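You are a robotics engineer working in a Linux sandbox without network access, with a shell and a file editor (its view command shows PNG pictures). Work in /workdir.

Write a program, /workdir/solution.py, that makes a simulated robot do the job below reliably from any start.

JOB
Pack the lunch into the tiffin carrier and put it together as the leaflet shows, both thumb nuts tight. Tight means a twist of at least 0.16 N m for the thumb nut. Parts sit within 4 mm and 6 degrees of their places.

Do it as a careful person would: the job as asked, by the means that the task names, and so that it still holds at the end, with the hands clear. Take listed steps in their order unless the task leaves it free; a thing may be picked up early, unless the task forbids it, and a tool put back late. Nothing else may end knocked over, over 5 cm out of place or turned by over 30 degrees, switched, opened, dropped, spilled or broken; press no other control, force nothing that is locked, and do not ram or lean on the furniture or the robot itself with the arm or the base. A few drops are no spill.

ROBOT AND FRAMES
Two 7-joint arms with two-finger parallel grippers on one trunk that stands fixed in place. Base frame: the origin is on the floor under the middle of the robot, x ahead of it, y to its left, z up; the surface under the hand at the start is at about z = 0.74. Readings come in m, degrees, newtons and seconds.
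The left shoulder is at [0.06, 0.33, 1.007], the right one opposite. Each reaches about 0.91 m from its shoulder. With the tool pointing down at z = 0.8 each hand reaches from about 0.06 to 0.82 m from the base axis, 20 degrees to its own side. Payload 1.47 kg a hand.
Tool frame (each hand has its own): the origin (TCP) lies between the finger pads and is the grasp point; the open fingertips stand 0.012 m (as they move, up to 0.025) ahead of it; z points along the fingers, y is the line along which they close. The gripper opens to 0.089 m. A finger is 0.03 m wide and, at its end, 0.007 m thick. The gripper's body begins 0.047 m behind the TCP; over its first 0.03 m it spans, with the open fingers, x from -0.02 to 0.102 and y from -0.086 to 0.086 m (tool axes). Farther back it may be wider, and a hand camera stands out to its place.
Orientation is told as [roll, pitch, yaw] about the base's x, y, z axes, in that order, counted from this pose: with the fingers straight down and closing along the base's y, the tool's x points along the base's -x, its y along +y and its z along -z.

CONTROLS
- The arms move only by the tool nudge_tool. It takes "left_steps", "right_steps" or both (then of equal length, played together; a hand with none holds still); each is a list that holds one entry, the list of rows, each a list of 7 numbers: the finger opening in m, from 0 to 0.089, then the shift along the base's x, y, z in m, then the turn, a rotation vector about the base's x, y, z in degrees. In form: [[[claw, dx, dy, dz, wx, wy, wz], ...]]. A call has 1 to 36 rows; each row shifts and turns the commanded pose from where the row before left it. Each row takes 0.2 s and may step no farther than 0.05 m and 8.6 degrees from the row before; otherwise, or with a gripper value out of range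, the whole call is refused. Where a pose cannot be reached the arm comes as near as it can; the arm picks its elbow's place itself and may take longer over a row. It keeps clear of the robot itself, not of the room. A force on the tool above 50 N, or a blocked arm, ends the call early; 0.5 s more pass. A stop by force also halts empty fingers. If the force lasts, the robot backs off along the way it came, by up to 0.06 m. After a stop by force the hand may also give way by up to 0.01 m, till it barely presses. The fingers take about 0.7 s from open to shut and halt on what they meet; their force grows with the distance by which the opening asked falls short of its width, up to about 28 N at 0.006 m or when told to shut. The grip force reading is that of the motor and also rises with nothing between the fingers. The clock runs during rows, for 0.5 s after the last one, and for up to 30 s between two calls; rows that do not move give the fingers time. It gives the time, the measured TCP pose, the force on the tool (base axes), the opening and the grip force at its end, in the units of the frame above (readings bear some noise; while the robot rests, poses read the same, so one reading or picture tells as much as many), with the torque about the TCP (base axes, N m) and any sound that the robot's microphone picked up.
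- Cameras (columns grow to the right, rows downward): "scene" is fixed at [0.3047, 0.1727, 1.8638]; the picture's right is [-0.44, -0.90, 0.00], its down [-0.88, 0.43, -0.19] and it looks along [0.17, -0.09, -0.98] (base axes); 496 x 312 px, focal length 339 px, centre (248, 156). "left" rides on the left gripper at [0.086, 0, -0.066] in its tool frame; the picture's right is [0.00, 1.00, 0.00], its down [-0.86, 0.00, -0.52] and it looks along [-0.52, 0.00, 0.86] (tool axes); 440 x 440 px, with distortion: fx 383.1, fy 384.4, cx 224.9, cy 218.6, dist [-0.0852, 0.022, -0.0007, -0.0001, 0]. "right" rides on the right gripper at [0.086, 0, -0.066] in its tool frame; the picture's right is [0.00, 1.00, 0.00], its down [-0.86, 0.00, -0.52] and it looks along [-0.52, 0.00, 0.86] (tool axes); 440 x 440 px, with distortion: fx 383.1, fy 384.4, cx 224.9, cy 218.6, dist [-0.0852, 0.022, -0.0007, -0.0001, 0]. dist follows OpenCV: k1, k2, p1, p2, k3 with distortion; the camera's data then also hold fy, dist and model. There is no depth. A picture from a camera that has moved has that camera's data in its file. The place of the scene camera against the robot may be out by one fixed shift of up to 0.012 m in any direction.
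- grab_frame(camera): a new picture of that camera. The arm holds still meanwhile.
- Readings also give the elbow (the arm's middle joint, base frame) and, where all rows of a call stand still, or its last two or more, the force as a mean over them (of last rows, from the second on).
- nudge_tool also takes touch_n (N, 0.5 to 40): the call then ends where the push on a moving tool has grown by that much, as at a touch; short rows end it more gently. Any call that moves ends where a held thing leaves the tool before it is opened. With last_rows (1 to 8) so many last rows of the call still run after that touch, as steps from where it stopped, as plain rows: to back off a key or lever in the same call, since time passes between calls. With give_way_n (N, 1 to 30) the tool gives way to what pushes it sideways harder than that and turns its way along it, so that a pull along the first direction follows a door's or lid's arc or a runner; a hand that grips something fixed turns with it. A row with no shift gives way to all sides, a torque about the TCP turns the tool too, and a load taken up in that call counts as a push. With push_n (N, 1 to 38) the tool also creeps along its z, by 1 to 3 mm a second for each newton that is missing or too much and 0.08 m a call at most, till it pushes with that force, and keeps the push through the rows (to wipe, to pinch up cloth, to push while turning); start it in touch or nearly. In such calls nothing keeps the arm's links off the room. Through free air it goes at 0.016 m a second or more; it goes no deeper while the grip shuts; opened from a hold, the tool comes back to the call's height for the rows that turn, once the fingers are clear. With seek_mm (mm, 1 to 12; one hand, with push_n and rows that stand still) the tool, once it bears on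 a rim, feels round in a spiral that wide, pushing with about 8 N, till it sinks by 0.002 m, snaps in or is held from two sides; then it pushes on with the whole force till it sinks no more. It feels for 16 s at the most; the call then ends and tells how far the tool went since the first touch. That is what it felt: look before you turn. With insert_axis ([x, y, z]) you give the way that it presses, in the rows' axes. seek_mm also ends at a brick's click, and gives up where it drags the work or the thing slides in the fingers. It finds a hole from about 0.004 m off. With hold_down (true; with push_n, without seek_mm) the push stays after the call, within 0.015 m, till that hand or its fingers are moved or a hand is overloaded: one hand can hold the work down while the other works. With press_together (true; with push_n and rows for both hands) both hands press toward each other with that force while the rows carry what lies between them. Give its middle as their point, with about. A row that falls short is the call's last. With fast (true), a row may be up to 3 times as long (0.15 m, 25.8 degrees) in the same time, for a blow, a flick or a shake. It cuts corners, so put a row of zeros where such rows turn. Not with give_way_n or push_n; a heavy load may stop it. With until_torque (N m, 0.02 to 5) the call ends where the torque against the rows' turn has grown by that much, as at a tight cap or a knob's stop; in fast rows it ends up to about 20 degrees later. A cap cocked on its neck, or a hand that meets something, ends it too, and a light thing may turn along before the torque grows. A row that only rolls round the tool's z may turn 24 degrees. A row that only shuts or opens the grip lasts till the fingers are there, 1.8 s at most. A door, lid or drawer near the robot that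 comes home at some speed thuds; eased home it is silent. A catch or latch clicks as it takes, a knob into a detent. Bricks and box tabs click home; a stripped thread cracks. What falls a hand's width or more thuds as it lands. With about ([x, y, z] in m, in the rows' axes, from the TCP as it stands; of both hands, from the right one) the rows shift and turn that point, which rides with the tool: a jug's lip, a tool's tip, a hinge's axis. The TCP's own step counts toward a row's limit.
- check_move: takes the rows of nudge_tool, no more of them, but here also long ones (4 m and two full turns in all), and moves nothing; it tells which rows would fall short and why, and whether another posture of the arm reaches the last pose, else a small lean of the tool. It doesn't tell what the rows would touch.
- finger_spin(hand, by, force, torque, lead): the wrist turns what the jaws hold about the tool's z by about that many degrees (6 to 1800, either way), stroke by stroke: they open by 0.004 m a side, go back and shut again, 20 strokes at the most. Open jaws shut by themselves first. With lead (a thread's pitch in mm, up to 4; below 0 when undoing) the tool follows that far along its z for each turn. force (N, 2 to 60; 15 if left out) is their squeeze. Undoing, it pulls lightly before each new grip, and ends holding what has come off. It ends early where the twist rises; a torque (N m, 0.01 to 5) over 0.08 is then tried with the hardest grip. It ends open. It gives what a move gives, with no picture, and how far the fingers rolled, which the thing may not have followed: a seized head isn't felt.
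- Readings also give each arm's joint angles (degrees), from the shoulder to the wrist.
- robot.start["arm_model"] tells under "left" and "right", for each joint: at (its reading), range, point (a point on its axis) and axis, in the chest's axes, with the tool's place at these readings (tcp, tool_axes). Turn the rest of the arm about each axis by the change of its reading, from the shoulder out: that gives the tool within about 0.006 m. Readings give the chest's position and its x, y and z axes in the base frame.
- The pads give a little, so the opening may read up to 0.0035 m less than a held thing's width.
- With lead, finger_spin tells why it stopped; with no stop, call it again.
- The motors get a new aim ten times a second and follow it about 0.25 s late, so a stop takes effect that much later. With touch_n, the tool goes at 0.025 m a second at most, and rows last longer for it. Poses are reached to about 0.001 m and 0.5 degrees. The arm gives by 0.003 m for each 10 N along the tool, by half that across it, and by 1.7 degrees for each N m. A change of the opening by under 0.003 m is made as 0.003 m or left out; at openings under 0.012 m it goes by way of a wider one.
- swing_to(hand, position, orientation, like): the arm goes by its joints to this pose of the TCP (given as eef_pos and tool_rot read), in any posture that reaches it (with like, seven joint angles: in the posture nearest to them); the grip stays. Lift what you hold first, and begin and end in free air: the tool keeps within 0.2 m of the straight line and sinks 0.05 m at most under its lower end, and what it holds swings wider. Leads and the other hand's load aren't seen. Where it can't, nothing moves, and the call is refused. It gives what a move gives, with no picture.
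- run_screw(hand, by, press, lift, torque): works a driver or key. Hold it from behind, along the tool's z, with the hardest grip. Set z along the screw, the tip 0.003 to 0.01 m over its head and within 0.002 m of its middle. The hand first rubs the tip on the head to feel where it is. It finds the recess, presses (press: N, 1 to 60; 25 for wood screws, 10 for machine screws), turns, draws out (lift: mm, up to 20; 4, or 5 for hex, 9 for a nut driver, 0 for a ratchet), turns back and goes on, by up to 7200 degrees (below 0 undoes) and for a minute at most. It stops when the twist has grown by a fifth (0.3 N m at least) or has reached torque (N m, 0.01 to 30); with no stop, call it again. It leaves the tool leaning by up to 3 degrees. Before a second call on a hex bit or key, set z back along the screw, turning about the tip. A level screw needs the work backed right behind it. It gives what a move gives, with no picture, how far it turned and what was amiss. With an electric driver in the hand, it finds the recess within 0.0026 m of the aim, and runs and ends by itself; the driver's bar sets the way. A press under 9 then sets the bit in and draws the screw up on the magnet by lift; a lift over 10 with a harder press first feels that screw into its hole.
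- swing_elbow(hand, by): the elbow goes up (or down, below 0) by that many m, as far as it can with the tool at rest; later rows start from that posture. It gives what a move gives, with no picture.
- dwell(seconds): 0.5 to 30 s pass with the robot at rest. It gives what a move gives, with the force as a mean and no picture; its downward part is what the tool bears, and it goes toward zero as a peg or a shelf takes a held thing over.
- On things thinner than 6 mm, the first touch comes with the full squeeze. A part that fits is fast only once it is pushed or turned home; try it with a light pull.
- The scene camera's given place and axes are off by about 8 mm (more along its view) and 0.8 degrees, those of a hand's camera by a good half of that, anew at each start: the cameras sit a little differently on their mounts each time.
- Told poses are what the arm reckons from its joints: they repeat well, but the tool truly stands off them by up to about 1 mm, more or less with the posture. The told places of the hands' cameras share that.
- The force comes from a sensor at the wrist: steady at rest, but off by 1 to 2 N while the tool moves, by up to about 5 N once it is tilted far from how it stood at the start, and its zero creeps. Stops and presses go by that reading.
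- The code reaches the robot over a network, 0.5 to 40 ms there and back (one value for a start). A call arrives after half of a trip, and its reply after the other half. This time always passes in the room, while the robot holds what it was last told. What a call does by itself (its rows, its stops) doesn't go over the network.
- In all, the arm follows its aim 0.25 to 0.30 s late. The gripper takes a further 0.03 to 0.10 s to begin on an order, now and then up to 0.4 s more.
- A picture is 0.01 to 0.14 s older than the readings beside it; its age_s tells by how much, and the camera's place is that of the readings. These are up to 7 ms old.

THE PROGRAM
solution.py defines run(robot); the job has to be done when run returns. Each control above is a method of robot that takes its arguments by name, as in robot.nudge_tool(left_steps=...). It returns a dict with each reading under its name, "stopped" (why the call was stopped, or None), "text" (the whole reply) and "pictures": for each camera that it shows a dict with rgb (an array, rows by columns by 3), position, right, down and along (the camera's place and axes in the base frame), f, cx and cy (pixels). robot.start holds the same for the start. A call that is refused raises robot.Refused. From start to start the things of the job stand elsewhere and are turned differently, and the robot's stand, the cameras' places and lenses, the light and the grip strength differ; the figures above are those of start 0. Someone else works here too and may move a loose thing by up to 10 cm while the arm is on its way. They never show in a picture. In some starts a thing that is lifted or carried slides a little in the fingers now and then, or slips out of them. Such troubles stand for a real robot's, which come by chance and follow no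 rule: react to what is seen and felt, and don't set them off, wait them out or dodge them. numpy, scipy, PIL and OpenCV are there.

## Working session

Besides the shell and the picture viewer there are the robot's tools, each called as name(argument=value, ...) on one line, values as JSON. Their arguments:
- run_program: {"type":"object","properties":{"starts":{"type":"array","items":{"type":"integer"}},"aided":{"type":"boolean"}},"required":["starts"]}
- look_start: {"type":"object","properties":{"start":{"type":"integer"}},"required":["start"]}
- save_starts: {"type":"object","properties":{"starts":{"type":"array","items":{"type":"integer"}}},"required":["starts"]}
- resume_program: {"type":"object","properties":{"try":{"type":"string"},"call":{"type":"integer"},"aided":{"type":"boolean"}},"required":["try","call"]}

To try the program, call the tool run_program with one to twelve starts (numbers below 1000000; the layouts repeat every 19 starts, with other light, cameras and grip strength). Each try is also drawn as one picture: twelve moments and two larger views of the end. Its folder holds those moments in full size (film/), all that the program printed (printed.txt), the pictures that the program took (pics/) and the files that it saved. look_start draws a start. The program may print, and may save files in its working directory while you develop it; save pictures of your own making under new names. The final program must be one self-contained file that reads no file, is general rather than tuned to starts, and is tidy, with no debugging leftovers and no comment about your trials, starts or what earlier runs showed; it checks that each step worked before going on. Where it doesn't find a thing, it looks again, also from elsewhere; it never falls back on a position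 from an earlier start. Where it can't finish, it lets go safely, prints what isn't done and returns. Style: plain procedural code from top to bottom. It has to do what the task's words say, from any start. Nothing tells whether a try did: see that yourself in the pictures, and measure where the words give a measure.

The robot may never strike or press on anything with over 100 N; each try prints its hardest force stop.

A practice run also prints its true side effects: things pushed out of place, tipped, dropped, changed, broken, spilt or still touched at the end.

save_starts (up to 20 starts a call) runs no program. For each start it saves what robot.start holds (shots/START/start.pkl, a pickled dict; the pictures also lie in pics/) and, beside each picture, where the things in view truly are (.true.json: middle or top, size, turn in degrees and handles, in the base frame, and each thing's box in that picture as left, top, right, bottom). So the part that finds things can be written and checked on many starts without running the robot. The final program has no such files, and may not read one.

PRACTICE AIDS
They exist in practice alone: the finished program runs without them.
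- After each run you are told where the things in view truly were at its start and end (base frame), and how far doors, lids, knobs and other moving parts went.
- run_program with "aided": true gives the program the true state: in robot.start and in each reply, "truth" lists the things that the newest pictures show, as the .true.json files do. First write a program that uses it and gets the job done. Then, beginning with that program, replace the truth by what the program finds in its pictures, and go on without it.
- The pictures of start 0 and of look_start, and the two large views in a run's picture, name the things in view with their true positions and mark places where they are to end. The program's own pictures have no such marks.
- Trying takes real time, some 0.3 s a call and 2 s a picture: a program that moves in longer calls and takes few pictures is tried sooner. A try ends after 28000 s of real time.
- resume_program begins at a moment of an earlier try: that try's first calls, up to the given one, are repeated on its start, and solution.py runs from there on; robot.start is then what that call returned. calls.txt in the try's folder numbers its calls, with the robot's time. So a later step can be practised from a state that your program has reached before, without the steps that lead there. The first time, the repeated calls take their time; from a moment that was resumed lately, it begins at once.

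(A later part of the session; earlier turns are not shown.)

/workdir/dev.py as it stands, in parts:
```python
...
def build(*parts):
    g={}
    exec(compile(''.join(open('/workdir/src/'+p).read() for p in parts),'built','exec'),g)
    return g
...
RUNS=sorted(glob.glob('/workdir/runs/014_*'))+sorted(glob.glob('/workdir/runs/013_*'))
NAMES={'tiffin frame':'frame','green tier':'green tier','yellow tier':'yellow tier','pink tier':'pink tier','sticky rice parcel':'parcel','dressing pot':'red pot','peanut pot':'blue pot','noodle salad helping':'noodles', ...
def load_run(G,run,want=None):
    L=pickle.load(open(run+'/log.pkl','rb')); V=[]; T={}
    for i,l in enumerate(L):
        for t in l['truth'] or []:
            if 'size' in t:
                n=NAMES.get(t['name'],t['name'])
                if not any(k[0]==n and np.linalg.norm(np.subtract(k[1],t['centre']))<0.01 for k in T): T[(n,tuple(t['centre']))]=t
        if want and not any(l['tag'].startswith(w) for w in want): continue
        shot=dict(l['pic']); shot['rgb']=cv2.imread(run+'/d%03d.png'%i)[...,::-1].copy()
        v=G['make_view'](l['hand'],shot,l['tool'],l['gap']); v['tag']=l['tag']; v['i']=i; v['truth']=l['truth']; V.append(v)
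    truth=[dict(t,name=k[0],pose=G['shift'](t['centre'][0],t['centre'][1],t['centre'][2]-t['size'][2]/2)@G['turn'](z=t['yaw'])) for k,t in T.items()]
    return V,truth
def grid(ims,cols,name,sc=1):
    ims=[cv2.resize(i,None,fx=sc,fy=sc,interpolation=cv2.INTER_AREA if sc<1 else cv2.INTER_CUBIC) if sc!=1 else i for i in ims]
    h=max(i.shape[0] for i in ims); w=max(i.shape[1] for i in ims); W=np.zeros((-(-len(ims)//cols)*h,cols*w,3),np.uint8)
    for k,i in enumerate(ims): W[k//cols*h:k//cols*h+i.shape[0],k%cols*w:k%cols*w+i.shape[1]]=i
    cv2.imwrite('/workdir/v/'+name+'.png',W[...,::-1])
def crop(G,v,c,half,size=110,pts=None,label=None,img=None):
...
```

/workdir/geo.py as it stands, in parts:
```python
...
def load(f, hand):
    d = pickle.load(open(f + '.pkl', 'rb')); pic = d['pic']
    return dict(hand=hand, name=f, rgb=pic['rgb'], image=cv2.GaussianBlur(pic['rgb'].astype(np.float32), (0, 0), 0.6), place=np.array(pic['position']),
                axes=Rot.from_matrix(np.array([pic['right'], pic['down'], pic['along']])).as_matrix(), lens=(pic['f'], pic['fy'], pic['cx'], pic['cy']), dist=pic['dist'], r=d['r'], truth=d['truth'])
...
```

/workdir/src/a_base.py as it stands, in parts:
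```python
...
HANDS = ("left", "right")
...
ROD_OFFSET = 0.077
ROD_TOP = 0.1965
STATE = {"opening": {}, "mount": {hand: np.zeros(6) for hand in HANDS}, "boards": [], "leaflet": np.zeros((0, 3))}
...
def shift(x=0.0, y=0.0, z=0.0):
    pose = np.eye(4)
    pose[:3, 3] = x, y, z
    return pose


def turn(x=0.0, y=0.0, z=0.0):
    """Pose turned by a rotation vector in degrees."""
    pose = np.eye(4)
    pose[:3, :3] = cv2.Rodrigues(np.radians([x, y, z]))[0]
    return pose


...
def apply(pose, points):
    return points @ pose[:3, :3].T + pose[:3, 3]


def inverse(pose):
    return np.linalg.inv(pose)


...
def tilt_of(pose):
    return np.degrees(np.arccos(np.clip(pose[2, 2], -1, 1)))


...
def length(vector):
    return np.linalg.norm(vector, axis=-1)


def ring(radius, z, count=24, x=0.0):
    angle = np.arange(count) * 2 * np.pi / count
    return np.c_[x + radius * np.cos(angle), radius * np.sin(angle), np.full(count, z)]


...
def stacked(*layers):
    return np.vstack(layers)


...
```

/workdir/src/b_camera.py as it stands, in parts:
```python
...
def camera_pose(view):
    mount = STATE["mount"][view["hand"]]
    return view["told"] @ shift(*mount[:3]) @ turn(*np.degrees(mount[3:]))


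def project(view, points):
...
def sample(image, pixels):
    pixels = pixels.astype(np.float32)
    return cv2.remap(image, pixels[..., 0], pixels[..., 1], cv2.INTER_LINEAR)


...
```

View /workdir/v/a.png

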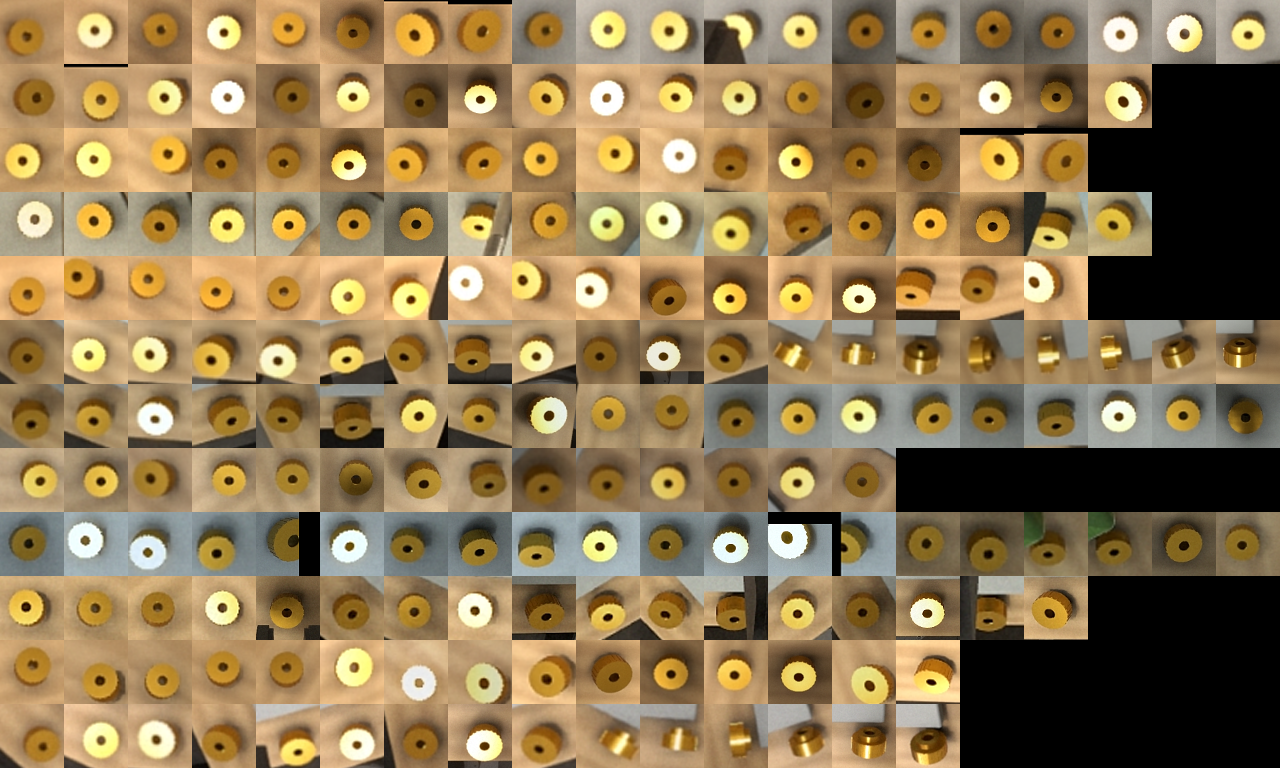

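View /workdir/v/b.png

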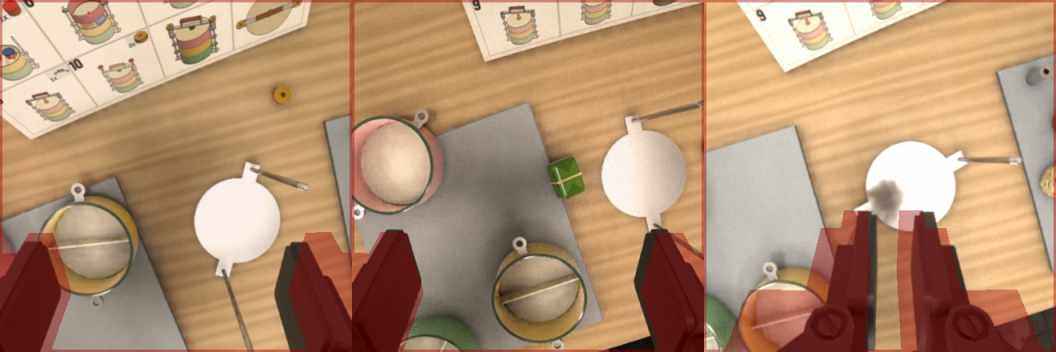

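```bash
cd /workdir && cat > src/c_edges.py <<'EOF'

# ---------------------------------------------------------------- fitting parts to edges

UP = np.array([0.0, 0.0, 1.0])


def edge_rows(points, tangents, face_a, face_b, tube=0.0):
    """Edge samples: point, tangent, the normals of the two faces that meet there, and a radius for round bars."""
    columns = [np.broadcast_to(column, points.shape) for column in (points, tangents, face_a, face_b)]
    return np.vstack([np.column_stack(columns + [np.full(len(points), radius)]) for radius in sorted({tube, -tube})])


def circle_edge(radius, z, count, x=0.0, faces=(1, 0), tube=0.0, keep=lambda radial: slice(None)):
    """`faces`: the flat face looks up (1), down (-1) or is absent (0); the round face looks out (1) or in (-1)."""
    radial = ring(1.0, 0.0, count)
    radial = radial[keep(radial)]
    return edge_rows(radial * radius + (x, 0, z), np.cross(UP, radial), faces[0] * UP, faces[1] * radial, tube)


def line_edge(start, end, count, tube=0.0):
    return edge_rows(np.linspace(start, end, count), np.subtract(end, start) / length(np.subtract(end, start)), UP, -UP, tube)


def eyelets(z, hole):
    return [edge for side in (1, -1) for edge in (
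        circle_edge(hole, z, 16, side * ROD_OFFSET),
        circle_edge(0.009, z, 28, side * ROD_OFFSET, keep=lambda radial: side * radial[:, 0] > -0.5))]


def rod_edges(bottom):
    return stacked(*[line_edge((x, 0, bottom), (x, 0, ROD_TOP - 0.002), 30, 0.003) for x in (ROD_OFFSET, -ROD_OFFSET)])


RIM = circle_edge(0.0612, 0.0506, 72, tube=0.0018)
EDGES = {
    "frame": stacked(circle_edge(0.061, 0.005, 72, keep=lambda radial: np.abs(radial[:, 1]) > 0.17), rod_edges(0.02)),
    "tier": stacked(RIM, *eyelets(0.041, 0.00425)),
    "lid": circle_edge(0.0622, 0.0089, 96),
    "handle": stacked(line_edge((-0.031, 0, 0.0686), (0.031, 0, 0.0686), 20, 0.0077), *eyelets(0.04, 0.0039)),
    "nut": stacked(circle_edge(0.012, 0.014, 40, faces=(1, 1)), circle_edge(0.0035, 0.014, 16), circle_edge(0.012, 0.006, 40, faces=(-1, 1))),
}


def visible_edges(view, pose, edges):
    """Points in the part's frame where the picture should show an edge, their pixels, and the directions across."""
    toward = apply(inverse(pose), camera_pose(view)[:3, 3]) - edges[:, :3]
    toward /= length(toward)[:, None]
    sideways = np.cross(edges[:, 3:6], toward)
    points = edges[:, :3] + edges[:, 12:] * sideways / length(sideways)[:, None]
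    pixels = project(view, apply(pose, points))
    along = project(view, apply(pose, points + 1e-4 * edges[:, 3:6])) - pixels
    across = along[:, ::-1] * (1, -1) / length(along)[:, None]
    facing = np.maximum((edges[:, 6:9] * toward).sum(axis=1), (edges[:, 9:12] * toward).sum(axis=1)) > 0.03
    seen = facing & (sample(view["free"], pixels[None])[0] > 0)
    return points[seen], pixels[seen], across[seen]


def edge_profiles(view, pixels, across, span):
    """Strength of the colour change at half-pixel steps across each expected edge."""
    steps = np.arange(-span - 1.5, span + 1.6, 0.5)
    line = pixels[:, None] + across[:, None] * steps[:, None]
    along = (across[:, ::-1] * (1, -1))[:, None]
    colours = sum(sample(view["image"], line + offset * along) for offset in (-1, 0, 1)) / 3
    return steps[2:-2], length(colours[:, 4:] - colours[:, :-4])


def nearest_edges(view, pose, edges, span):
    """For each expected edge the best one within `span` pixels: part points, found pixels, directions, offsets."""
    points, pixels, across = visible_edges(view, pose, edges)
    if not len(points):
        return points, pixels, across, np.zeros(0)
    steps, strength = edge_profiles(view, pixels, across, span)
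    peak = (strength[:, 1:-1] >= strength[:, :-2]) & (strength[:, 1:-1] > strength[:, 2:]) & (strength[:, 1:-1] > 12)
    score = peak * np.sqrt(strength[:, 1:-1]) * np.exp(-(steps[1:-1] / span) ** 2)
    best, row = score.argmax(axis=1) + 1, np.arange(len(points))
    before, top, after = strength[row, best - 1], strength[row, best], strength[row, best + 1]
    offset = steps[best] + 0.25 * (before - after) / np.minimum(before - 2 * top + after, -1e-6)
    offset[~peak.any(axis=1)] = np.nan
    return points, pixels + across * offset[:, None], across, offset


def edge_misses(view, pose, found):
    points, pixels, across, _ = found
    return np.nan_to_num(((project(view, apply(pose, points)) - pixels) * across).sum(axis=1))


def edge_score(views, pose, edges, tolerance=0.8):
    """Share of the expected edges that the pictures show within `tolerance` pixels."""
    offsets = np.concatenate([nearest_edges(view, pose, edges, 3)[3] for view in views])
    return (np.abs(offsets) < tolerance).sum() / max(len(offsets), 20)


def varied(pose, change):
    return pose @ shift(*change[:3]) @ turn(*change[3:])


def fit_edges(views, start, edges, spread, spans=(6, 4, 2.5, 2, 1.5)):
    """Pose that lays the edges on the pictures; `spread` is the doubt about `start` (m and degrees, part axes)."""
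    change = np.zeros(6)
    for span in spans:
        found = [nearest_edges(view, varied(start, change * spread), edges, span) for view in views]

        def misses(trial):
            pose = varied(start, trial * spread)
            return np.concatenate([edge_misses(view, pose, f) for view, f in zip(views, found)] + [0.5 * trial])
        change = least_squares(misses, change, loss="cauchy", f_scale=span / 4, max_nfev=8).x
    return varied(start, change * spread)


def fit_mount(hand, views, start, edges):
    """Finds how the camera really sits on the hand, from views of one round part."""
    spread = np.array([0.01, 0.01, 0.01, 3, 3, 1e-3] + [0.005] * 3 + [0.01] * 3)
    change = np.zeros(12)

    def adopt(trial):
        STATE["mount"][hand] = (trial * spread)[6:]
        return varied(start, (trial * spread)[:6])
    for span in (20, 14, 10, 7, 5, 3, 2, 1.5):
        pose = adopt(change)
        found = [nearest_edges(view, pose, edges, span) for view in views]

        def misses(trial):
            moved = adopt(trial)
            return np.concatenate([edge_misses(view, moved, f) for view, f in zip(views, found)] + [0.5 * trial])
        change = least_squares(misses, change, loss="cauchy", f_scale=span / 4, max_nfev=8).x
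    return adopt(change)

EOF
cat > t_cal.py <<'EOF'
from dev import *
G=build('a_base.py','b_camera.py','c_edges.py'); globals().update(G)
M={}
for run in RUNS:
    for h in HANDS: STATE['mount'][h]=np.zeros(6)
    V,T=load_run(G,run,['cal'])
    for h,n,E in (('left','yellow tier',RIM),('right','lid',EDGES['lid'])):
        vs=[v for v in V if v['hand']==h]; t=[t for t in T if t['name']==n][0]; t0=time.time()
        P=fit_mount(h,vs,shift(0.003,-0.003,0)@t['pose'],E)
        per=np.array([(fit_edges([v],P,E,np.array([.01,.01,1e-5,1e-3,1e-3,1e-3]),(2,1.5))-P)[:2,3] for v in vs])*1000
        A=fit_mount(h,vs[::2],P,E); ma=STATE['mount'][h].copy(); B=fit_mount(h,vs[1::2],P,E); mb=STATE['mount'][h].copy(); P=fit_mount(h,vs,P,E)
        print(run[-7:],h[0],len(vs),((P-t['pose'])[:3,3]*1000).round(1),'tilt %.1f'%tilt_of(P),(STATE['mount'][h]*np.r_[[1000]*3,[57.3]*3]).round(2),'sc %.2f'%min(edge_score([v],P,E) for v in vs),'rms %.2f'%per.std(),'half',((ma-mb)[:3]*1000).round(1),'t %.1f'%(time.time()-t0))
    M[run]=dict(STATE['mount'])
pickle.dump(M,open('mounts.pkl','wb'))
EOF
python t_cal.py
```

```text
_start0 l 8 [ 0.7 -0.1 -0.3] tilt 0.1 [ 5.82 -3.6  -9.55 -0.14 -0.17 -0.08] sc 0.74 rms 0.17 half [ -0.   36.6 -39.6] t 1.4
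_start0 r 8 [-0.2  0.2  0. ] tilt 0.2 [-0.88  0.88 -2.65 -0.14  0.02  0.22] sc 0.91 rms 0.17 half [-0.1 -2.1  1.9] t 1.0
_start1 l 8 [  0.3  -0.2 -13. ] tilt 0.2 [ 2.56 -6.99 -1.19  0.01 -0.25  0.1 ] sc 0.67 rms 0.15 half [-0.9 -1.5  0.3] t 1.3
_start1 r 8 [-1.3 -0.9  4.5] tilt 0.2 [ 3.17  5.71 -9.89  0.4  -0.79  0.86] sc 0.16 rms 0.95 half [-6.2 -1.7 -0.1] t 1.2
start12 l 8 [0.4 2.3 3.7] tilt 5.6 [1.2  2.   0.5  0.05 0.3  0.14] sc 0.58 rms 0.16 half [ 0.1 -1.8  1.1] t 1.3
start12 r 8 [ 0.2 -0.2  3.2] tilt 0.2 [-2.81  4.49 -6.53  0.   -0.23 -0.37] sc 0.74 rms 0.24 half [-0.5 -3.6  4.2] t 0.9
start15 l 8 [-0.5 -0.2  0.9] tilt 0.2 [ 0.94  1.2  -0.37 -0.34 -0.23  0.13] sc 0.67 rms 0.12 half [ 0.   1.2 -1.6] t 1.2
start15 r 8 [  0.1  -0.5 -11.9] tilt 2.0 [ 8.9  56.81  0.25  8.97 -2.35  1.4 ] sc 0.03 rms 0.30 half [ -3.    1.  -29.2] t 1.2
start23 l 8 [-1.4 -0.5 -1.1] tilt 0.3 [ 2.44 -4.4  -3.   -0.04  0.32 -0.33] sc 0.57 rms 0.22 half [-5.8 -1.3  1.6] t 1.3
start23 r 8 [0.1 0.3 0.1] tilt 0.2 [5.52 4.08 4.3  0.04 0.55 0.33] sc 0.79 rms 0.13 half [-0.7  5.5 -7.3] t 1.0
start25 l 8 [-0.   0.  -0.6] tilt 0.2 [-0.26  0.06  6.18 -0.01  0.45  0.16] sc 0.72 rms 0.11 half [-0.4  0.9 -1.9] t 1.3
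start25 r 8 [-0.5  0.1  1.2] tilt 0.3 [ 7.04  3.01  0.58  0.38 -0.19  0.05] sc 0.83 rms 0.11 half [ 0.6 -1.1  1.3] t 1.0
_start3 l 8 [ 0.2 -0.6  0.1] tilt 0.2 [ 1.71  5.    4.96 -0.03 -0.05 -0.01] sc 0.62 rms 0.12 half [-0.8 -5.1  2.8] t 1.4
_start3 r 8 [ 0.4  0.4 13.2] tilt 0.0 [ 1.94 10.76 -3.41  0.02 -0.18 -0.31] sc 0.83 rms 0.17 half [ 0.  -0.2 -0.4] t 1.1
_start8 l 8 [-0.7 -0.  -0.9] tilt 0.1 [-2.3   1.74  1.95 -0.14 -0.19  0.01] sc 0.69 rms 0.19 half [ -0.3   7.2 -11.2] t 1.3
_start8 r 8 [ -0.    0.  -34.8] tilt 0.0 [  1.17 -21.46  29.05   0.13   0.15  -0.1 ] sc 0.71 rms 0.15 half [-0.9 -4.   4.7] t 1.1
_start9 l 8 [ -0.1   0.6 -47.6] tilt 0.2 [-5.65  1.79 -1.69  0.51  0.07  0.06] sc 0.41 rms 0.17 half [ -5.4 -76.9 -17.6] t 1.4
_start9 r 8 [ 0.5  0.4 -0.1] tilt 0.2 [ 2.2  -0.15  9.08 -0.1   0.48  0.21] sc 0.64 rms 0.27 half [-1.5 -0.8  1. ] t 1.0
start11 l 8 [ 0.1  2.6 -2.3] tilt 5.5 [ 0.35  1.13 -0.38 -0.33 -0.31  0.  ] sc 0.69 rms 0.19 half [  0.2  26.7 -29.7] t 1.2
start11 r 8 [ 0.2  0.5 -0.2] tilt 0.2 [-0.27 -0.72  2.63  0.09  0.27  0.02] sc 0.91 rms 0.13 half [-1.1 -1.2  0.9] t 1.0
_start4 l 8 [ 0.2 -0.1 -0.6] tilt 0.2 [ 1.06 -1.99  3.75 -0.37  0.02 -0.35] sc 0.64 rms 0.12 half [-3.6 -0.9  2.4] t 1.3
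_start4 r 8 [0.4 0.2 2.4] tilt 0.3 [-1.91 -2.42 -9.29  0.23  0.04 -0.04] sc 0.81 rms 0.23 half [-0.4 -0.7  2.9] t 1.0
_start6 l 8 [-0.9 -0.1 -0.8] tilt 0.3 [-4.36  1.87 -0.87  0.25 -0.17 -0.43] sc 0.73 rms 0.15 half [ 0.7 -0.4 -1.5] t 1.3
_start6 r 8 [-0.4  0.6  0. ] tilt 0.1 [-2.41 -3.61 11.55  0.06 -0.2   0.05] sc 0.72 rms 0.22 half [-19.   -3.3   0.9] t 1.0
```

```bash
cd /workdir && python - <<'EOF'
s=open('src/c_edges.py').read()
i=s.index('def varied(')
s=s[:i]+'''def edge_support(view, pose, edges, shifts=np.zeros((1, 2))):
    """Summed colour change across the expected edges, for each of some shifts in the picture."""
    _, pixels, across = visible_edges(view, pose, edges)
    if not len(pixels):
        return np.zeros(len(shifts))
    spots, step = pixels[:, None] + shifts, 1.5 * across[:, None]
    return np.sqrt(length(sample(view["image"], spots + step) - sample(view["image"], spots - step))).sum(axis=0)


def shifted_edges(view, pose, edges, reach):
    """Like `nearest_edges`, for a part that may be far from where it is expected."""
    shifts = np.mgrid[-reach:reach + 1:2, -reach:reach + 1:2].reshape(2, -1).T
    points, pixels, across = visible_edges(view, pose, edges)
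    return points, pixels + shifts[edge_support(view, pose, edges, shifts).argmax()], across, None


def varied(pose, change):
    return pose @ shift(*change[:3]) @ turn(*change[3:])


def solve(misses, change, scale):
    """Least squares that discounts misses beyond `scale` pixels; `change` counts in expected spreads."""
    for _ in range(4):
        miss = misses(change)
        slopes = np.transpose([(misses(change + 1e-3 * axis) - miss) / 1e-3 for axis in np.eye(len(change))])
        step = np.zeros(len(change))
        for _ in range(4):
            weighted = slopes.T / (1 + ((miss + slopes @ step) / scale) ** 2) / scale ** 2
            step = -np.linalg.solve(weighted @ slopes + np.eye(len(change)), weighted @ miss + change)
        change = change + step
        if np.abs(slopes @ step).max(initial=0) < 1:
            break
    return change


def fit_edges(views, start, edges, spread, spans=(6, 4, 2.5, 2, 1.5)):
    """Pose that lays the edges on the pictures; `spread` is the doubt about `start` (m and degrees, part axes)."""
    change = np.zeros(6)
    for span in spans:
        found = [nearest_edges(view, varied(start, change * spread), edges, span) for view in views]
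        change = solve(lambda trial: np.concatenate([edge_misses(view, varied(start, trial * spread), edge)
                                                     for view, edge in zip(views, found)]), change, span / 4)
    return varied(start, change * spread)


def fit_mount(hand, views, start, edges):
    """Finds how the camera really sits on the hand, from views of one round part; gives that part's pose."""
    spread = np.array([0.01, 0.01, 0.005, 3, 3, 0] + [0.004] * 3 + [0.007] * 3)

    def adopt(trial):
        STATE["mount"][hand] = (trial * spread)[6:]
        return varied(start, (trial * spread)[:6])

    def misses(trial):
        pose = adopt(trial)
        return np.concatenate([edge_misses(view, pose, edge) for view, edge in zip(views, found)])
    change = np.zeros(12)
    for span in (36, 14, 6, 4, 3, 2, 1.5, 1.5):
        found = [(shifted_edges if span > 10 else nearest_edges)(view, adopt(change), edges, span) for view in views]
        change = solve(misses, change, span / 4)
    return adopt(change)

'''
open('src/c_edges.py','w').write(s)
s=open('t_cal.py').read()
s=s.replace("load_run(G,run,['cal'])","load_run(G,run,['cal','survey','look yellow','look lid'])")
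s=s.replace("vs=[v for v in V if v['hand']==h]; t=[t for t in T if t['name']==n][0];","t=[t for t in T if t['name']==n][0]; vs=[v for v in V if v['hand']==h and len(visible_edges(v,t['pose'],E)[0])>0.7*len(E)];")
open('t_cal.py','w').write(s)
EOF
sed -i '/^from scipy.optimize/d' src/a_base.py; python t_cal.py
```

```text
_start0 l 12 [ 0.6  0.  -1.2] tilt 1.0 [ 5.7  -3.81 -7.34 -0.15 -0.13 -0.17] sc 0.42 rms 0.37 half [-1.3 11.7 -6.1] t 0.9
_start0 r 14 [-0.3  0.2  0.1] tilt 0.2 [-1.01  0.97 -2.72 -0.12  0.06  0.19] sc 0.90 rms 0.20 half [ 0.2 -0.3  0.4] t 0.7
_start1 l 13 [ 0.3 -0.3  0.7] tilt 0.3 [  2.62   2.16 -11.33   0.03  -0.27   0.17] sc 0.69 rms 0.26 half [-3.9 -8.5 14.2] t 0.9
_start1 r 12 [-0.5 -2.4  3.1] tilt 0.5 [ 3.25  6.83 -7.94  0.76 -0.4  -0.44] sc 0.09 rms 0.65 half [ 1.1  6.9 -0.1] t 0.6
start12 l 12 [0.4 2.4 1.3] tilt 5.5 [1.09 0.2  2.38 0.   0.34 0.01] sc 0.60 rms 0.22 half [ 0.9 -1.1 -0.3] t 0.8
start12 r 14 [ 0.2 -0.2  1.9] tilt 0.2 [-2.91  3.57 -5.55 -0.01 -0.2  -0.36] sc 0.76 rms 0.26 half [-0.8  0.8 -0.9] t 0.7
start15 l 11 [-0.5 -0.3  0.3] tilt 0.2 [ 1.07  1.04  0.16 -0.3  -0.24 -0.05] sc 0.66 rms 0.24 half [ 0.2 -0.2  1.2] t 0.7
start15 r 12 [-0.3 -0.3  0.3] tilt 0.0 [-0.49  0.18  8.99 -0.18  0.14  0.  ] sc 0.72 rms 0.22 half [-1.1 -0.1  0.2] t 0.6
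start23 l 13 [-1.4 -0.6 -0.2] tilt 0.3 [ 2.54 -3.88 -3.7  -0.03  0.31 -0.42] sc 0.41 rms 0.51 half [ 0.1 -0.5  0.4] t 0.9
start23 r 13 [0.2 0.2 0.3] tilt 0.1 [5.72 4.24 4.09 0.05 0.53 0.15] sc 0.80 rms 0.17 half [-0.7 -1.7  1.8] t 0.6
start25 l 12 [ 0.   0.  -0.2] tilt 0.3 [-0.22  0.31  5.81 -0.01  0.42  0.24] sc 0.69 rms 0.23 half [-6.4 -2.1  1.8] t 0.8
start25 r 12 [-0.5  0.1 -0.1] tilt 0.2 [ 7.09  2.1   1.6   0.36 -0.18 -0.11] sc 0.83 rms 0.11 half [-0.  -0.7  1. ] t 0.6
_start3 l 13 [ 0.3 -0.7 -1. ] tilt 0.4 [ 1.74  4.68  5.97  0.02 -0.07  0.05] sc 0.63 rms 0.28 half [-5.9  4.2  1.6] t 0.9
_start3 r 13 [0.4 0.4 0.5] tilt 0.0 [ 2.09  2.34  6.19  0.02 -0.22 -0.36] sc 0.83 rms 0.25 half [ 0.2  0.9 -0.4] t 0.6
_start8 l 13 [-0.6 -0.1 -0.5] tilt 0.3 [-2.19  2.02  1.77 -0.14 -0.21 -0.07] sc 0.64 rms 0.34 half [-0.  -0.4  1.6] t 0.8
_start8 r 15 [ 0.1  0.1 -0. ] tilt 0.1 [ 1.41  1.36  2.74  0.12  0.11 -0.16] sc 0.78 rms 0.19 half [ 0.7 -0.2  0. ] t 0.7
_start9 l 14 [ 0.3  0.4 -0.6] tilt 0.3 [-4.9   0.68 -0.56  0.31  0.03 -0.48] sc 0.47 rms 0.36 half [ 0.6  0.8 -1.4] t 0.9
_start9 r 12 [0.5 0.5 0.2] tilt 0.2 [ 2.16  0.05  8.81 -0.09  0.52 -0.03] sc 0.50 rms 0.25 half [-1.2 -1.2  1.4] t 0.6
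start11 l 11 [0.2 2.6 0.4] tilt 5.6 [ 0.43  2.83 -2.5  -0.35 -0.33 -0.01] sc 0.67 rms 0.18 half [-0.1 -0.7  0.2] t 0.7
start11 r 10 [0.2 0.6 0.1] tilt 0.1 [-0.25 -0.59  2.42  0.08  0.27  0.02] sc 0.91 rms 0.12 half [-1.  -0.9  1. ] t 0.5
_start4 l 10 [ 0.3 -0.1 -0.8] tilt 0.2 [ 1.02 -2.09  3.77 -0.38  0.03 -0.35] sc 0.63 rms 0.12 half [-1.7 -0.7  2.5] t 0.7
_start4 r 12 [0.5 0.2 0.4] tilt 0.3 [-1.96 -3.89 -7.72  0.18  0.07 -0.13] sc 0.85 rms 0.18 half [-0.6 -0.   1.1] t 0.6
_start6 l 10 [-0.8 -0.1 -0.9] tilt 0.2 [-4.37  1.79 -0.87  0.25 -0.15 -0.51] sc 0.70 rms 0.14 half [ 2.3  0.5 -1.9] t 0.6
_start6 r 12 [-0.4  0.6  0.4] tilt 0.1 [-2.46 -3.19 11.31  0.12 -0.16 -0.14] sc 0.73 rms 0.22 half [-0.2 -1.8  1.9] t 0.6
```

```bash
cd /workdir && cat > t2.py <<'EOF'
from dev import *
G=build('a_base.py','b_camera.py','c_edges.py'); globals().update(G)
M=pickle.load(open('mounts.pkl','rb')); ims=[]
for run,h,n,E in ((RUNS[4],'left','yellow tier',EDGES['tier']),(RUNS[1],'right','lid',EDGES['lid'])):
    STATE['mount'].update(M[run]); V,T=load_run(G,run,['cal'])
    t=[t for t in T if t['name']==n][0]; vs=[v for v in V if v['hand']==h]
    P=fit_edges(vs,t['pose'],E,np.array([.01,.01,.01,3,3,3]))
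    for v in vs[:4]:
        pts=apply(P,visible_edges(v,P,E)[0]); ims.append(crop(G,v,apply(P,np.array([0,0,.03 if h=='left' else 0.01])),0.088,400,pts))
        o=nearest_edges(v,P,E,3)[3]; print(np.nanpercentile(o[:72],[10,50,90]).round(2),np.nanpercentile(o[72:144],[10,50,90]).round(2))
grid(ims,4,'a')
EOF
python t2.py
```

```text
[-1.01  0.23  1.29] [-1.25  0.02  1.17]
[-0.38  0.1   1.01] [-0.34  0.07  0.88]
[-0.24  0.08  0.68] [-1.44 -0.39  0.34]
[-0.65  0.25  0.72] [-0.34  0.11  0.98]
[-2.61  0.54  2.65] [-1.67 -0.82 -0.27]
[-0.25  0.3   1.44] [-0.15  0.42  1.19]
[-2.94 -0.74  1.93] [-2.81 -0.87  2.27]
[-0.22  0.34  1.01] [0.73 1.15 1.42]
```

View /workdir/v/a.png

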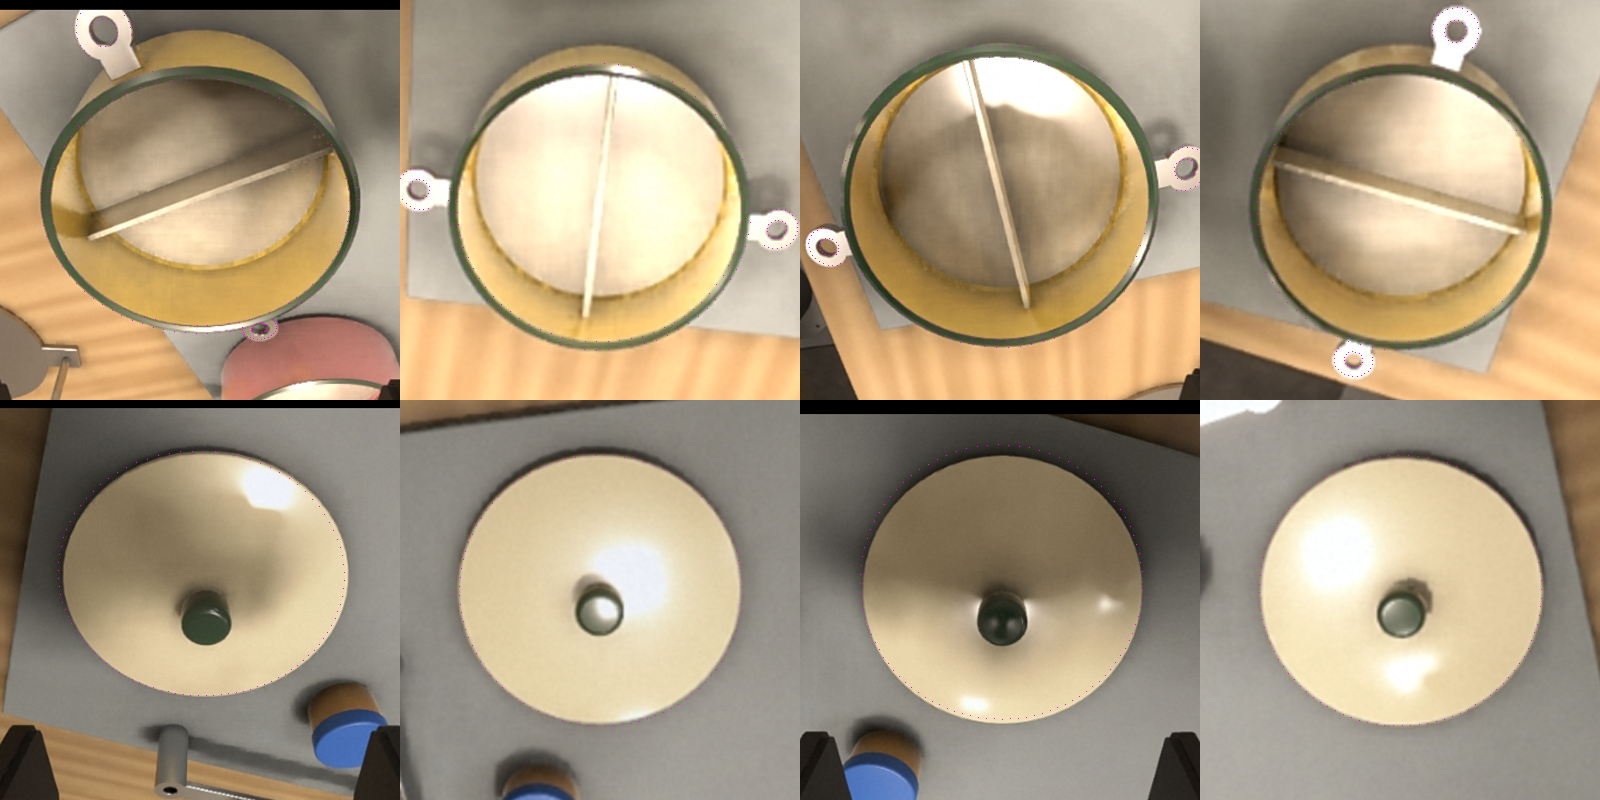

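```bash
cd /workdir && cat > t2.py <<'EOF'
from dev import *
G=build('a_base.py','b_camera.py','c_edges.py'); globals().update(G)
for run,h,n,E in ((RUNS[1],'right','lid',EDGES['lid']),(RUNS[0],'left','yellow tier',RIM),(RUNS[4],'left','yellow tier',RIM)):
    V,T=load_run(G,run,['cal']); L=pickle.load(open(run+'/log.pkl','rb'))
    t=[t for t in T if t['name']==n][0]; vs=[v for v in V if v['hand']==h]
    for v in vs:
        sp=np.array([.02,.02,.02,0,0,0]); f=shifted_edges(v,t['pose'],E,30)
        c=solve(lambda c: edge_misses(v,varied(t['pose'],c*sp),f),np.zeros(6),3)
        P=fit_edges([v],varied(t['pose'],c*sp),E,sp,(12,8,6,4,3,2,1.5)); C=camera_pose(v)
        print(v['i'],((P-t['pose'])[:3,3]@C[:3,:3]*1000).round(1),'d %.2f'%length(C[:3,3]-P[:3,3]),'sc %.2f'%edge_score([v],P,E),np.round(L[v['i']]['joints']).astype(int),L[v['i']]['pic']['age_s'],L[v['i']]['pic']['f'])
EOF
python t2.py
```

```text
20 [-1.4 -2.4  5.3] d 0.19 sc 0.94 [-12  15   2 120   8  36 144] 0.02 383.1
21 [-0.8 -3.1  6. ] d 0.37 sc 1.00 [-12  12   3  93  -6  75  92] 0.032 383.1
22 [-0.2 -1.4  6.6] d 0.20 sc 1.00 [ -4  19   0 113  -6  48  80] 0.048 383.1
23 [ 2.3 -0.4  7. ] d 0.38 sc 1.00 [-8 16 -1 88 -1 70 12] 0.031 383.1
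24 [ 0.2 -0.2  7.7] d 0.20 sc 0.93 [-8 29  2 95 -2 66 -6] 0.044 383.1
25 [1.7 1.3 6.8] d 0.37 sc 1.00 [  3  40  -1  52  -6  95 -38] 0.044 383.1
26 [-2.4 -0.7  6.6] d 0.19 sc 1.00 [  3  19  -8 113 -10  47 -97] 0.047 383.1
27 [-3.2  1.6  5.1] d 0.37 sc 1.00 [  -3  -10    6  124   -7   59 -135] 0.051 383.1
12 [-5.   1.7  4.1] d 0.23 sc 0.39 [ -1  18   5 108   6  46 140] 0.046 383.1
13 [-4.   2.2 11.1] d 0.42 sc 0.93 [ 4 23  1 71 -5 84 64] 0.048 383.1
14 [-3.8  1.6  3.6] d 0.23 sc 0.47 [ 0 28  3 90  8 67 59] 0.037 383.1
15 [-5.3  1.2  2.9] d 0.23 sc 0.45 [ 4 34  2 80  0 76  6] 0.028 383.1
16 [-5.   1.3  3.8] d 0.23 sc 0.42 [ 10  30  -1  87  -8  70 -47] 0.049 383.1
17 [-5.1  2.5 12. ] d 0.41 sc 0.88 [ 23  37  -7  51  -5  96 -63] 0.031 383.1
18 [-4.9  1.6  4.3] d 0.23 sc 0.40 [  15   21   -6  102   -9   53 -106] 0.031 383.1
19 [-5.   2.8 11.8] d 0.41 sc 0.94 [  15   -6   -1  113   -6   65 -144] 0.048 383.1
12 [-3.9  2.9  2.9] d 0.23 sc 0.70 [ -3   3   2 128   6  40 155] 0.052 383.1
13 [-5.9  4.1  5.2] d 0.41 sc 0.95 [-3  3  1 98 -5 80 98] 0.044 383.1
14 [-4.9  4.1  3.6] d 0.23 sc 0.78 [  0   9   4 119  -7  52  89] 0.036 383.1
15 [-4.   4.8  5.7] d 0.41 sc 0.89 [-4  7  4 93 -2 75 20] 0.021 383.1
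16 [-2.9  4.6  4.1] d 0.23 sc 0.79 [  0  18   0 104   0  68   0] 0.053 383.1
17 [-3.2  3.9  5.7] d 0.41 sc 0.89 [ 11  33  -3  58  -4  98 -32] 0.025 383.1
18 [-2.2  3.2  3.8] d 0.23 sc 0.71 [  7   9  -2 118 -12  52 -88] 0.027 383.1
19 [-3.8  1.9  5.4] d 0.41 sc 0.97 [  12  -16    1  123   -8   68 -124] 0.023 383.1
```

```bash
cd /workdir && python - <<'EOF'
s=open('src/c_edges.py').read()
a=s.index('def edge_rows'); b=s.index('def line_edge')
s=s[:a]+'''def edge_rows(points, tangents, face_a, face_b, tube=0.0, dark=False):
    """Edge samples: point, tangent, normals of the two faces that meet there, radius of a round bar, darkness."""
    sides = [(points, sign * tangents, face_a, face_b) for sign in ((1, -1) if tube else (1,))]
    return np.vstack([np.column_stack([np.broadcast_to(column, points.shape) for column in side]
                                      + [np.full((len(points), 2), (tube, dark))]) for side in sides])


def circle_edge(radius, z, count, x=0.0, faces=(1, 0), keep=lambda radial: slice(None), **bar):
    """`faces`: the flat face looks up (1), down (-1) or is absent (0); the round face looks out (1) or in (-1)."""
    radial = ring(1.0, 0.0, count)
    radial = radial[keep(radial)]
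    return edge_rows(radial * radius + (x, 0, z), np.cross(UP, radial), faces[0] * UP, faces[1] * radial, **bar)


'''+s[b:]
s=s.replace("72, tube=0.0018)","72, tube=0.0018, dark=True)")
s=s.replace("edges[:, 12:] * sideways","edges[:, 12:13] * sideways")
s=s.replace("across = along[:, ::-1] * (1, -1) / length","across = along[:, ::-1] * (-1, 1) / length")
s=s.replace("    return points[seen], pixels[seen], across[seen]\n","    return points[seen], pixels[seen], across[seen], edges[seen, 13:] > 0\n")
s=s.replace('their pixels, and the directions across."""','their pixels, directions across, darkness."""')
a=s.index('def edge_profiles'); b=s.index('def nearest_edges')
s=s[:a]+'''def contrast(inner, outer, dark):
    """Size of a colour step; for a dark bar only a step up to a brighter outside counts."""
    return length(outer - inner) * ~(dark & ((outer - inner).sum(axis=2) < 0))


def edge_profiles(view, pixels, across, dark, span):
    """Contrast at half-pixel steps across each expected edge."""
    steps = np.arange(-span - 1.5, span + 1.6, 0.5)
    line = pixels[:, None] + across[:, None] * steps[:, None]
    along = (across[:, ::-1] * (1, -1))[:, None]
    colours = sum(sample(view["image"], line + offset * along) for offset in (-1, 0, 1)) / 3
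    return steps[2:-2], contrast(colours[:, :-4], colours[:, 4:], dark)


'''+s[b:]
s=s.replace("    points, pixels, across = visible_edges(view, pose, edges)\n    if not","    points, pixels, across, dark = visible_edges(view, pose, edges)\n    if not")
s=s.replace("edge_profiles(view, pixels, across, span)\n    peak","edge_profiles(view, pixels, across, dark, span)\n    peak")
s=s.replace("    _, pixels, across = visible_edges","    _, pixels, across, dark = visible_edges")
s=s.replace("""np.sqrt(length(sample(view["image"], spots + step) - sample(view["image"], spots - step)))""","""np.sqrt(contrast(sample(view["image"], spots - step), sample(view["image"], spots + step), dark))""")
s=s.replace("    points, pixels, across = visible_edges(view, pose, edges)\n    return","    points, pixels, across, _ = visible_edges(view, pose, edges)\n    return")
a=s.index('def fit_mount')
s=s[:a]+'''def fit_mount(hand, views, start, edges):
    """Finds how the camera really sits on the hand from views of one round part; tells how well they then agree."""
    spread = np.array([0.01, 0.01, 0.005, 3, 3, 0] + [0.004] * 3 + [0.007] * 3 + [0.2, 0.2])

    def adopt(trial):
        part, STATE["mount"][hand], arm_lean = np.split(trial * spread, [6, 12])
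        pivots = [shift(*view["tool"][:3, 3]) for view in views]
        return [pivot @ turn(*arm_lean) @ inverse(pivot) @ varied(start, part) for pivot in pivots]

    def misses(trial):
        return np.concatenate([edge_misses(*each) for each in zip(views, adopt(trial), found)])
    change = np.zeros(len(spread))
    for span in (36, 14, 8, 6, 4, 3, 2, 2):
        search = shifted_edges if span > 20 else nearest_edges
        found = [search(view, pose, edges, span) for view, pose in zip(views, adopt(change))]
        change = solve(misses, change, min(span / 4, 3))
    STATE['dbg'] = change * spread
    return min(edge_score([view], pose, edges, 1.5) for view, pose in zip(views, adopt(change)))

'''
open('src/c_edges.py','w').write(s)
EOF
cat > t_cal.py <<'EOF'
from dev import *
G=build('a_base.py','b_camera.py','c_edges.py'); globals().update(G)
M={}
for run in RUNS:
    for h in HANDS: STATE['mount'][h]=np.zeros(6)
    V,T=load_run(G,run,['cal','survey','look yellow','look lid'])
    for h,n,E in (('left','yellow tier',RIM),('right','lid',EDGES['lid'])):
        t=[t for t in T if t['name']==n][0]; vs=[v for v in V if v['hand']==h and len(visible_edges(v,t['pose'],E)[0])>0.7*len(E)]; t0=time.time()
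        P=shift(0.003,-0.003,0)@t['pose']
        fit_mount(h,vs[::2],P,E); ma=STATE['mount'][h].copy(); fit_mount(h,vs[1::2],P,E); mb=STATE['mount'][h].copy(); sc=fit_mount(h,vs,P,E); d=STATE['dbg']; P=varied(P,d[:6])
        print(run[-7:],h[0],len(vs),((P-t['pose'])[:3,3]*1000).round(1),'tilt %.1f'%tilt_of(P),(STATE['mount'][h]*np.r_[[1000]*3,[57.3]*3]).round(2),d[12:].round(2),'sc %.2f'%sc,'half',((ma-mb)[:3]*1000).round(1))
    M[run]=dict(STATE['mount'])
pickle.dump(M,open('mounts.pkl','wb'))
EOF
python t_cal.py
```

```text
_start0 l 12 [ 0.6 -0.3 -1.5] tilt 0.2 [ 5.89 -4.45 -8.62 -0.16 -0.21 -0.02] [ 0.04 -0.03] sc 0.81 half [-2.1 -2.4  3. ]
_start0 r 14 [-0.1  0.1  0.1] tilt 0.3 [-0.93  0.98 -2.72 -0.12  0.04  0.19] [0.05 0.05] sc 0.97 half [ 0.2 -0.8  0.5]
_start1 l 13 [ 0.3 -0.3  0.7] tilt 0.3 [  2.66   2.22 -11.34   0.05  -0.28   0.18] [ 0.02 -0.01] sc 0.88 half [ 1.7 -1.3  4.6]
_start1 r 12 [-2.   0.4 -0.8] tilt 0.5 [ 1.3   1.76 -6.04  0.29 -0.08 -0.1 ] [-0.69 -0.32] sc 0.85 half [-1.4 -0.9  1.7]
start12 l 12 [0.7 1.9 1.2] tilt 5.5 [ 1.34  0.1   2.47 -0.02  0.28 -0.02] [0.13 0.08] sc 0.76 half [ 0.5 -1.   0.4]
start12 r 14 [ 0.3 -0.5  1.6] tilt 0.1 [-2.63  3.38 -5.38 -0.03 -0.27 -0.36] [0.11 0.03] sc 0.91 half [ 0.3  0.4 -0.8]
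start15 l 11 [-0.1 -0.2  0.3] tilt 0.3 [ 0.97  1.2   0.03 -0.27 -0.22 -0.01] [-0.05  0.09] sc 0.78 half [0.3 1.5 0.8]
start15 r 12 [ 0.1 -0.9  0.5] tilt 0.0 [-0.13  0.37  8.8  -0.18  0.07 -0.04] [0.14 0.11] sc 0.95 half [-0.9 -0.5  1. ]
start23 l 13 [-1.3  0.  -0.4] tilt 0.2 [ 2.34 -4.03 -3.48 -0.04  0.35 -0.33] [-0.17  0.01] sc 0.66 half [0.7 0.5 0.4]
start23 r 13 [0.2 0.4 0.2] tilt 0.1 [5.67 4.11 4.2  0.03 0.55 0.16] [-0.05 -0.  ] sc 0.88 half [ 0.1 -2.   1.6]
start25 l 12 [ 0.   0.3 -0.5] tilt 0.3 [-0.29  0.21  6.02  0.01  0.43  0.28] [-0.08 -0.01] sc 0.84 half [-0.2  0.9 -3.4]
start25 r 12 [-0.4  0.2 -0. ] tilt 0.2 [ 7.02  2.14  1.51  0.36 -0.16 -0.12] [-0.04  0.02] sc 0.88 half [-0.9 -0.7  1. ]
_start3 l 13 [ 0.3 -0.7 -1. ] tilt 0.5 [ 1.68  4.99  6.1   0.09 -0.06  0.06] [-0.   -0.04] sc 0.85 half [-1.   1.1 -0.2]
_start3 r 13 [0.3 0.4 0.4] tilt 0.0 [ 2.07  2.34  6.23  0.03 -0.21 -0.37] [ 0.   -0.03] sc 0.92 half [-0.4  0.5 -1.7]
_start8 l 13 [-0.8 -0.  -0.5] tilt 0.3 [-2.23  2.14  1.82 -0.1  -0.2  -0.06] [-0.03 -0.06] sc 0.90 half [-0.5 -1.4  2.2]
_start8 r 15 [ 0.2 -0.2  0.1] tilt 0.2 [ 1.54  1.59  2.68  0.14  0.08 -0.17] [0.07 0.04] sc 0.96 half [ 1.  -0.  -0.2]
_start9 l 14 [-0.   0.5 -0.6] tilt 0.2 [-4.85  0.99 -0.53  0.38  0.01 -0.46] [-0.03 -0.09] sc 0.83 half [ 2.6  0.4 -2.3]
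_start9 r 12 [ 0.1  0.  -0.8] tilt 0.1 [ 2.46 -0.44  9.74 -0.06  0.46 -0.02] [ 0.15 -0.14] sc 0.99 half [0.6 0.4 1. ]
start11 l 11 [-0.1  2.6  0.4] tilt 5.5 [ 0.48  3.03 -2.47 -0.3  -0.34 -0.03] [-0.02 -0.1 ] sc 0.78 half [ 0.4  7.3 -7.3]
start11 r 10 [ 0.1  0.3 -0.3] tilt 0.1 [-0.21 -0.77  2.76  0.1   0.25  0.04] [ 0.09 -0.04] sc 0.97 half [-0.8 -1.7  1.7]
_start4 l 10 [ 0.1 -0.  -1.1] tilt 0.3 [ 0.94 -2.14  4.11 -0.35  0.03 -0.25] [-0.03 -0.07] sc 0.84 half [-2.7 -1.2  2.6]
_start4 r 12 [ 0.1  0.1 -0.5] tilt 0.2 [-2.03 -4.55 -7.01  0.16  0.09 -0.13] [ 0.01 -0.13] sc 0.88 half [-1.1 -0.5  1.2]
_start6 l 10 [-0.6 -0.2 -0.8] tilt 0.2 [-4.34  1.88 -0.89  0.26 -0.16 -0.51] [0.02 0.06] sc 0.82 half [ 1.3  0.8 -1.7]
_start6 r 12 [-0.1  0.6  0.9] tilt 0.1 [-2.44 -2.85 10.9   0.11 -0.16 -0.13] [0.01 0.11] sc 0.97 half [-1.  -2.5  2.1]
```

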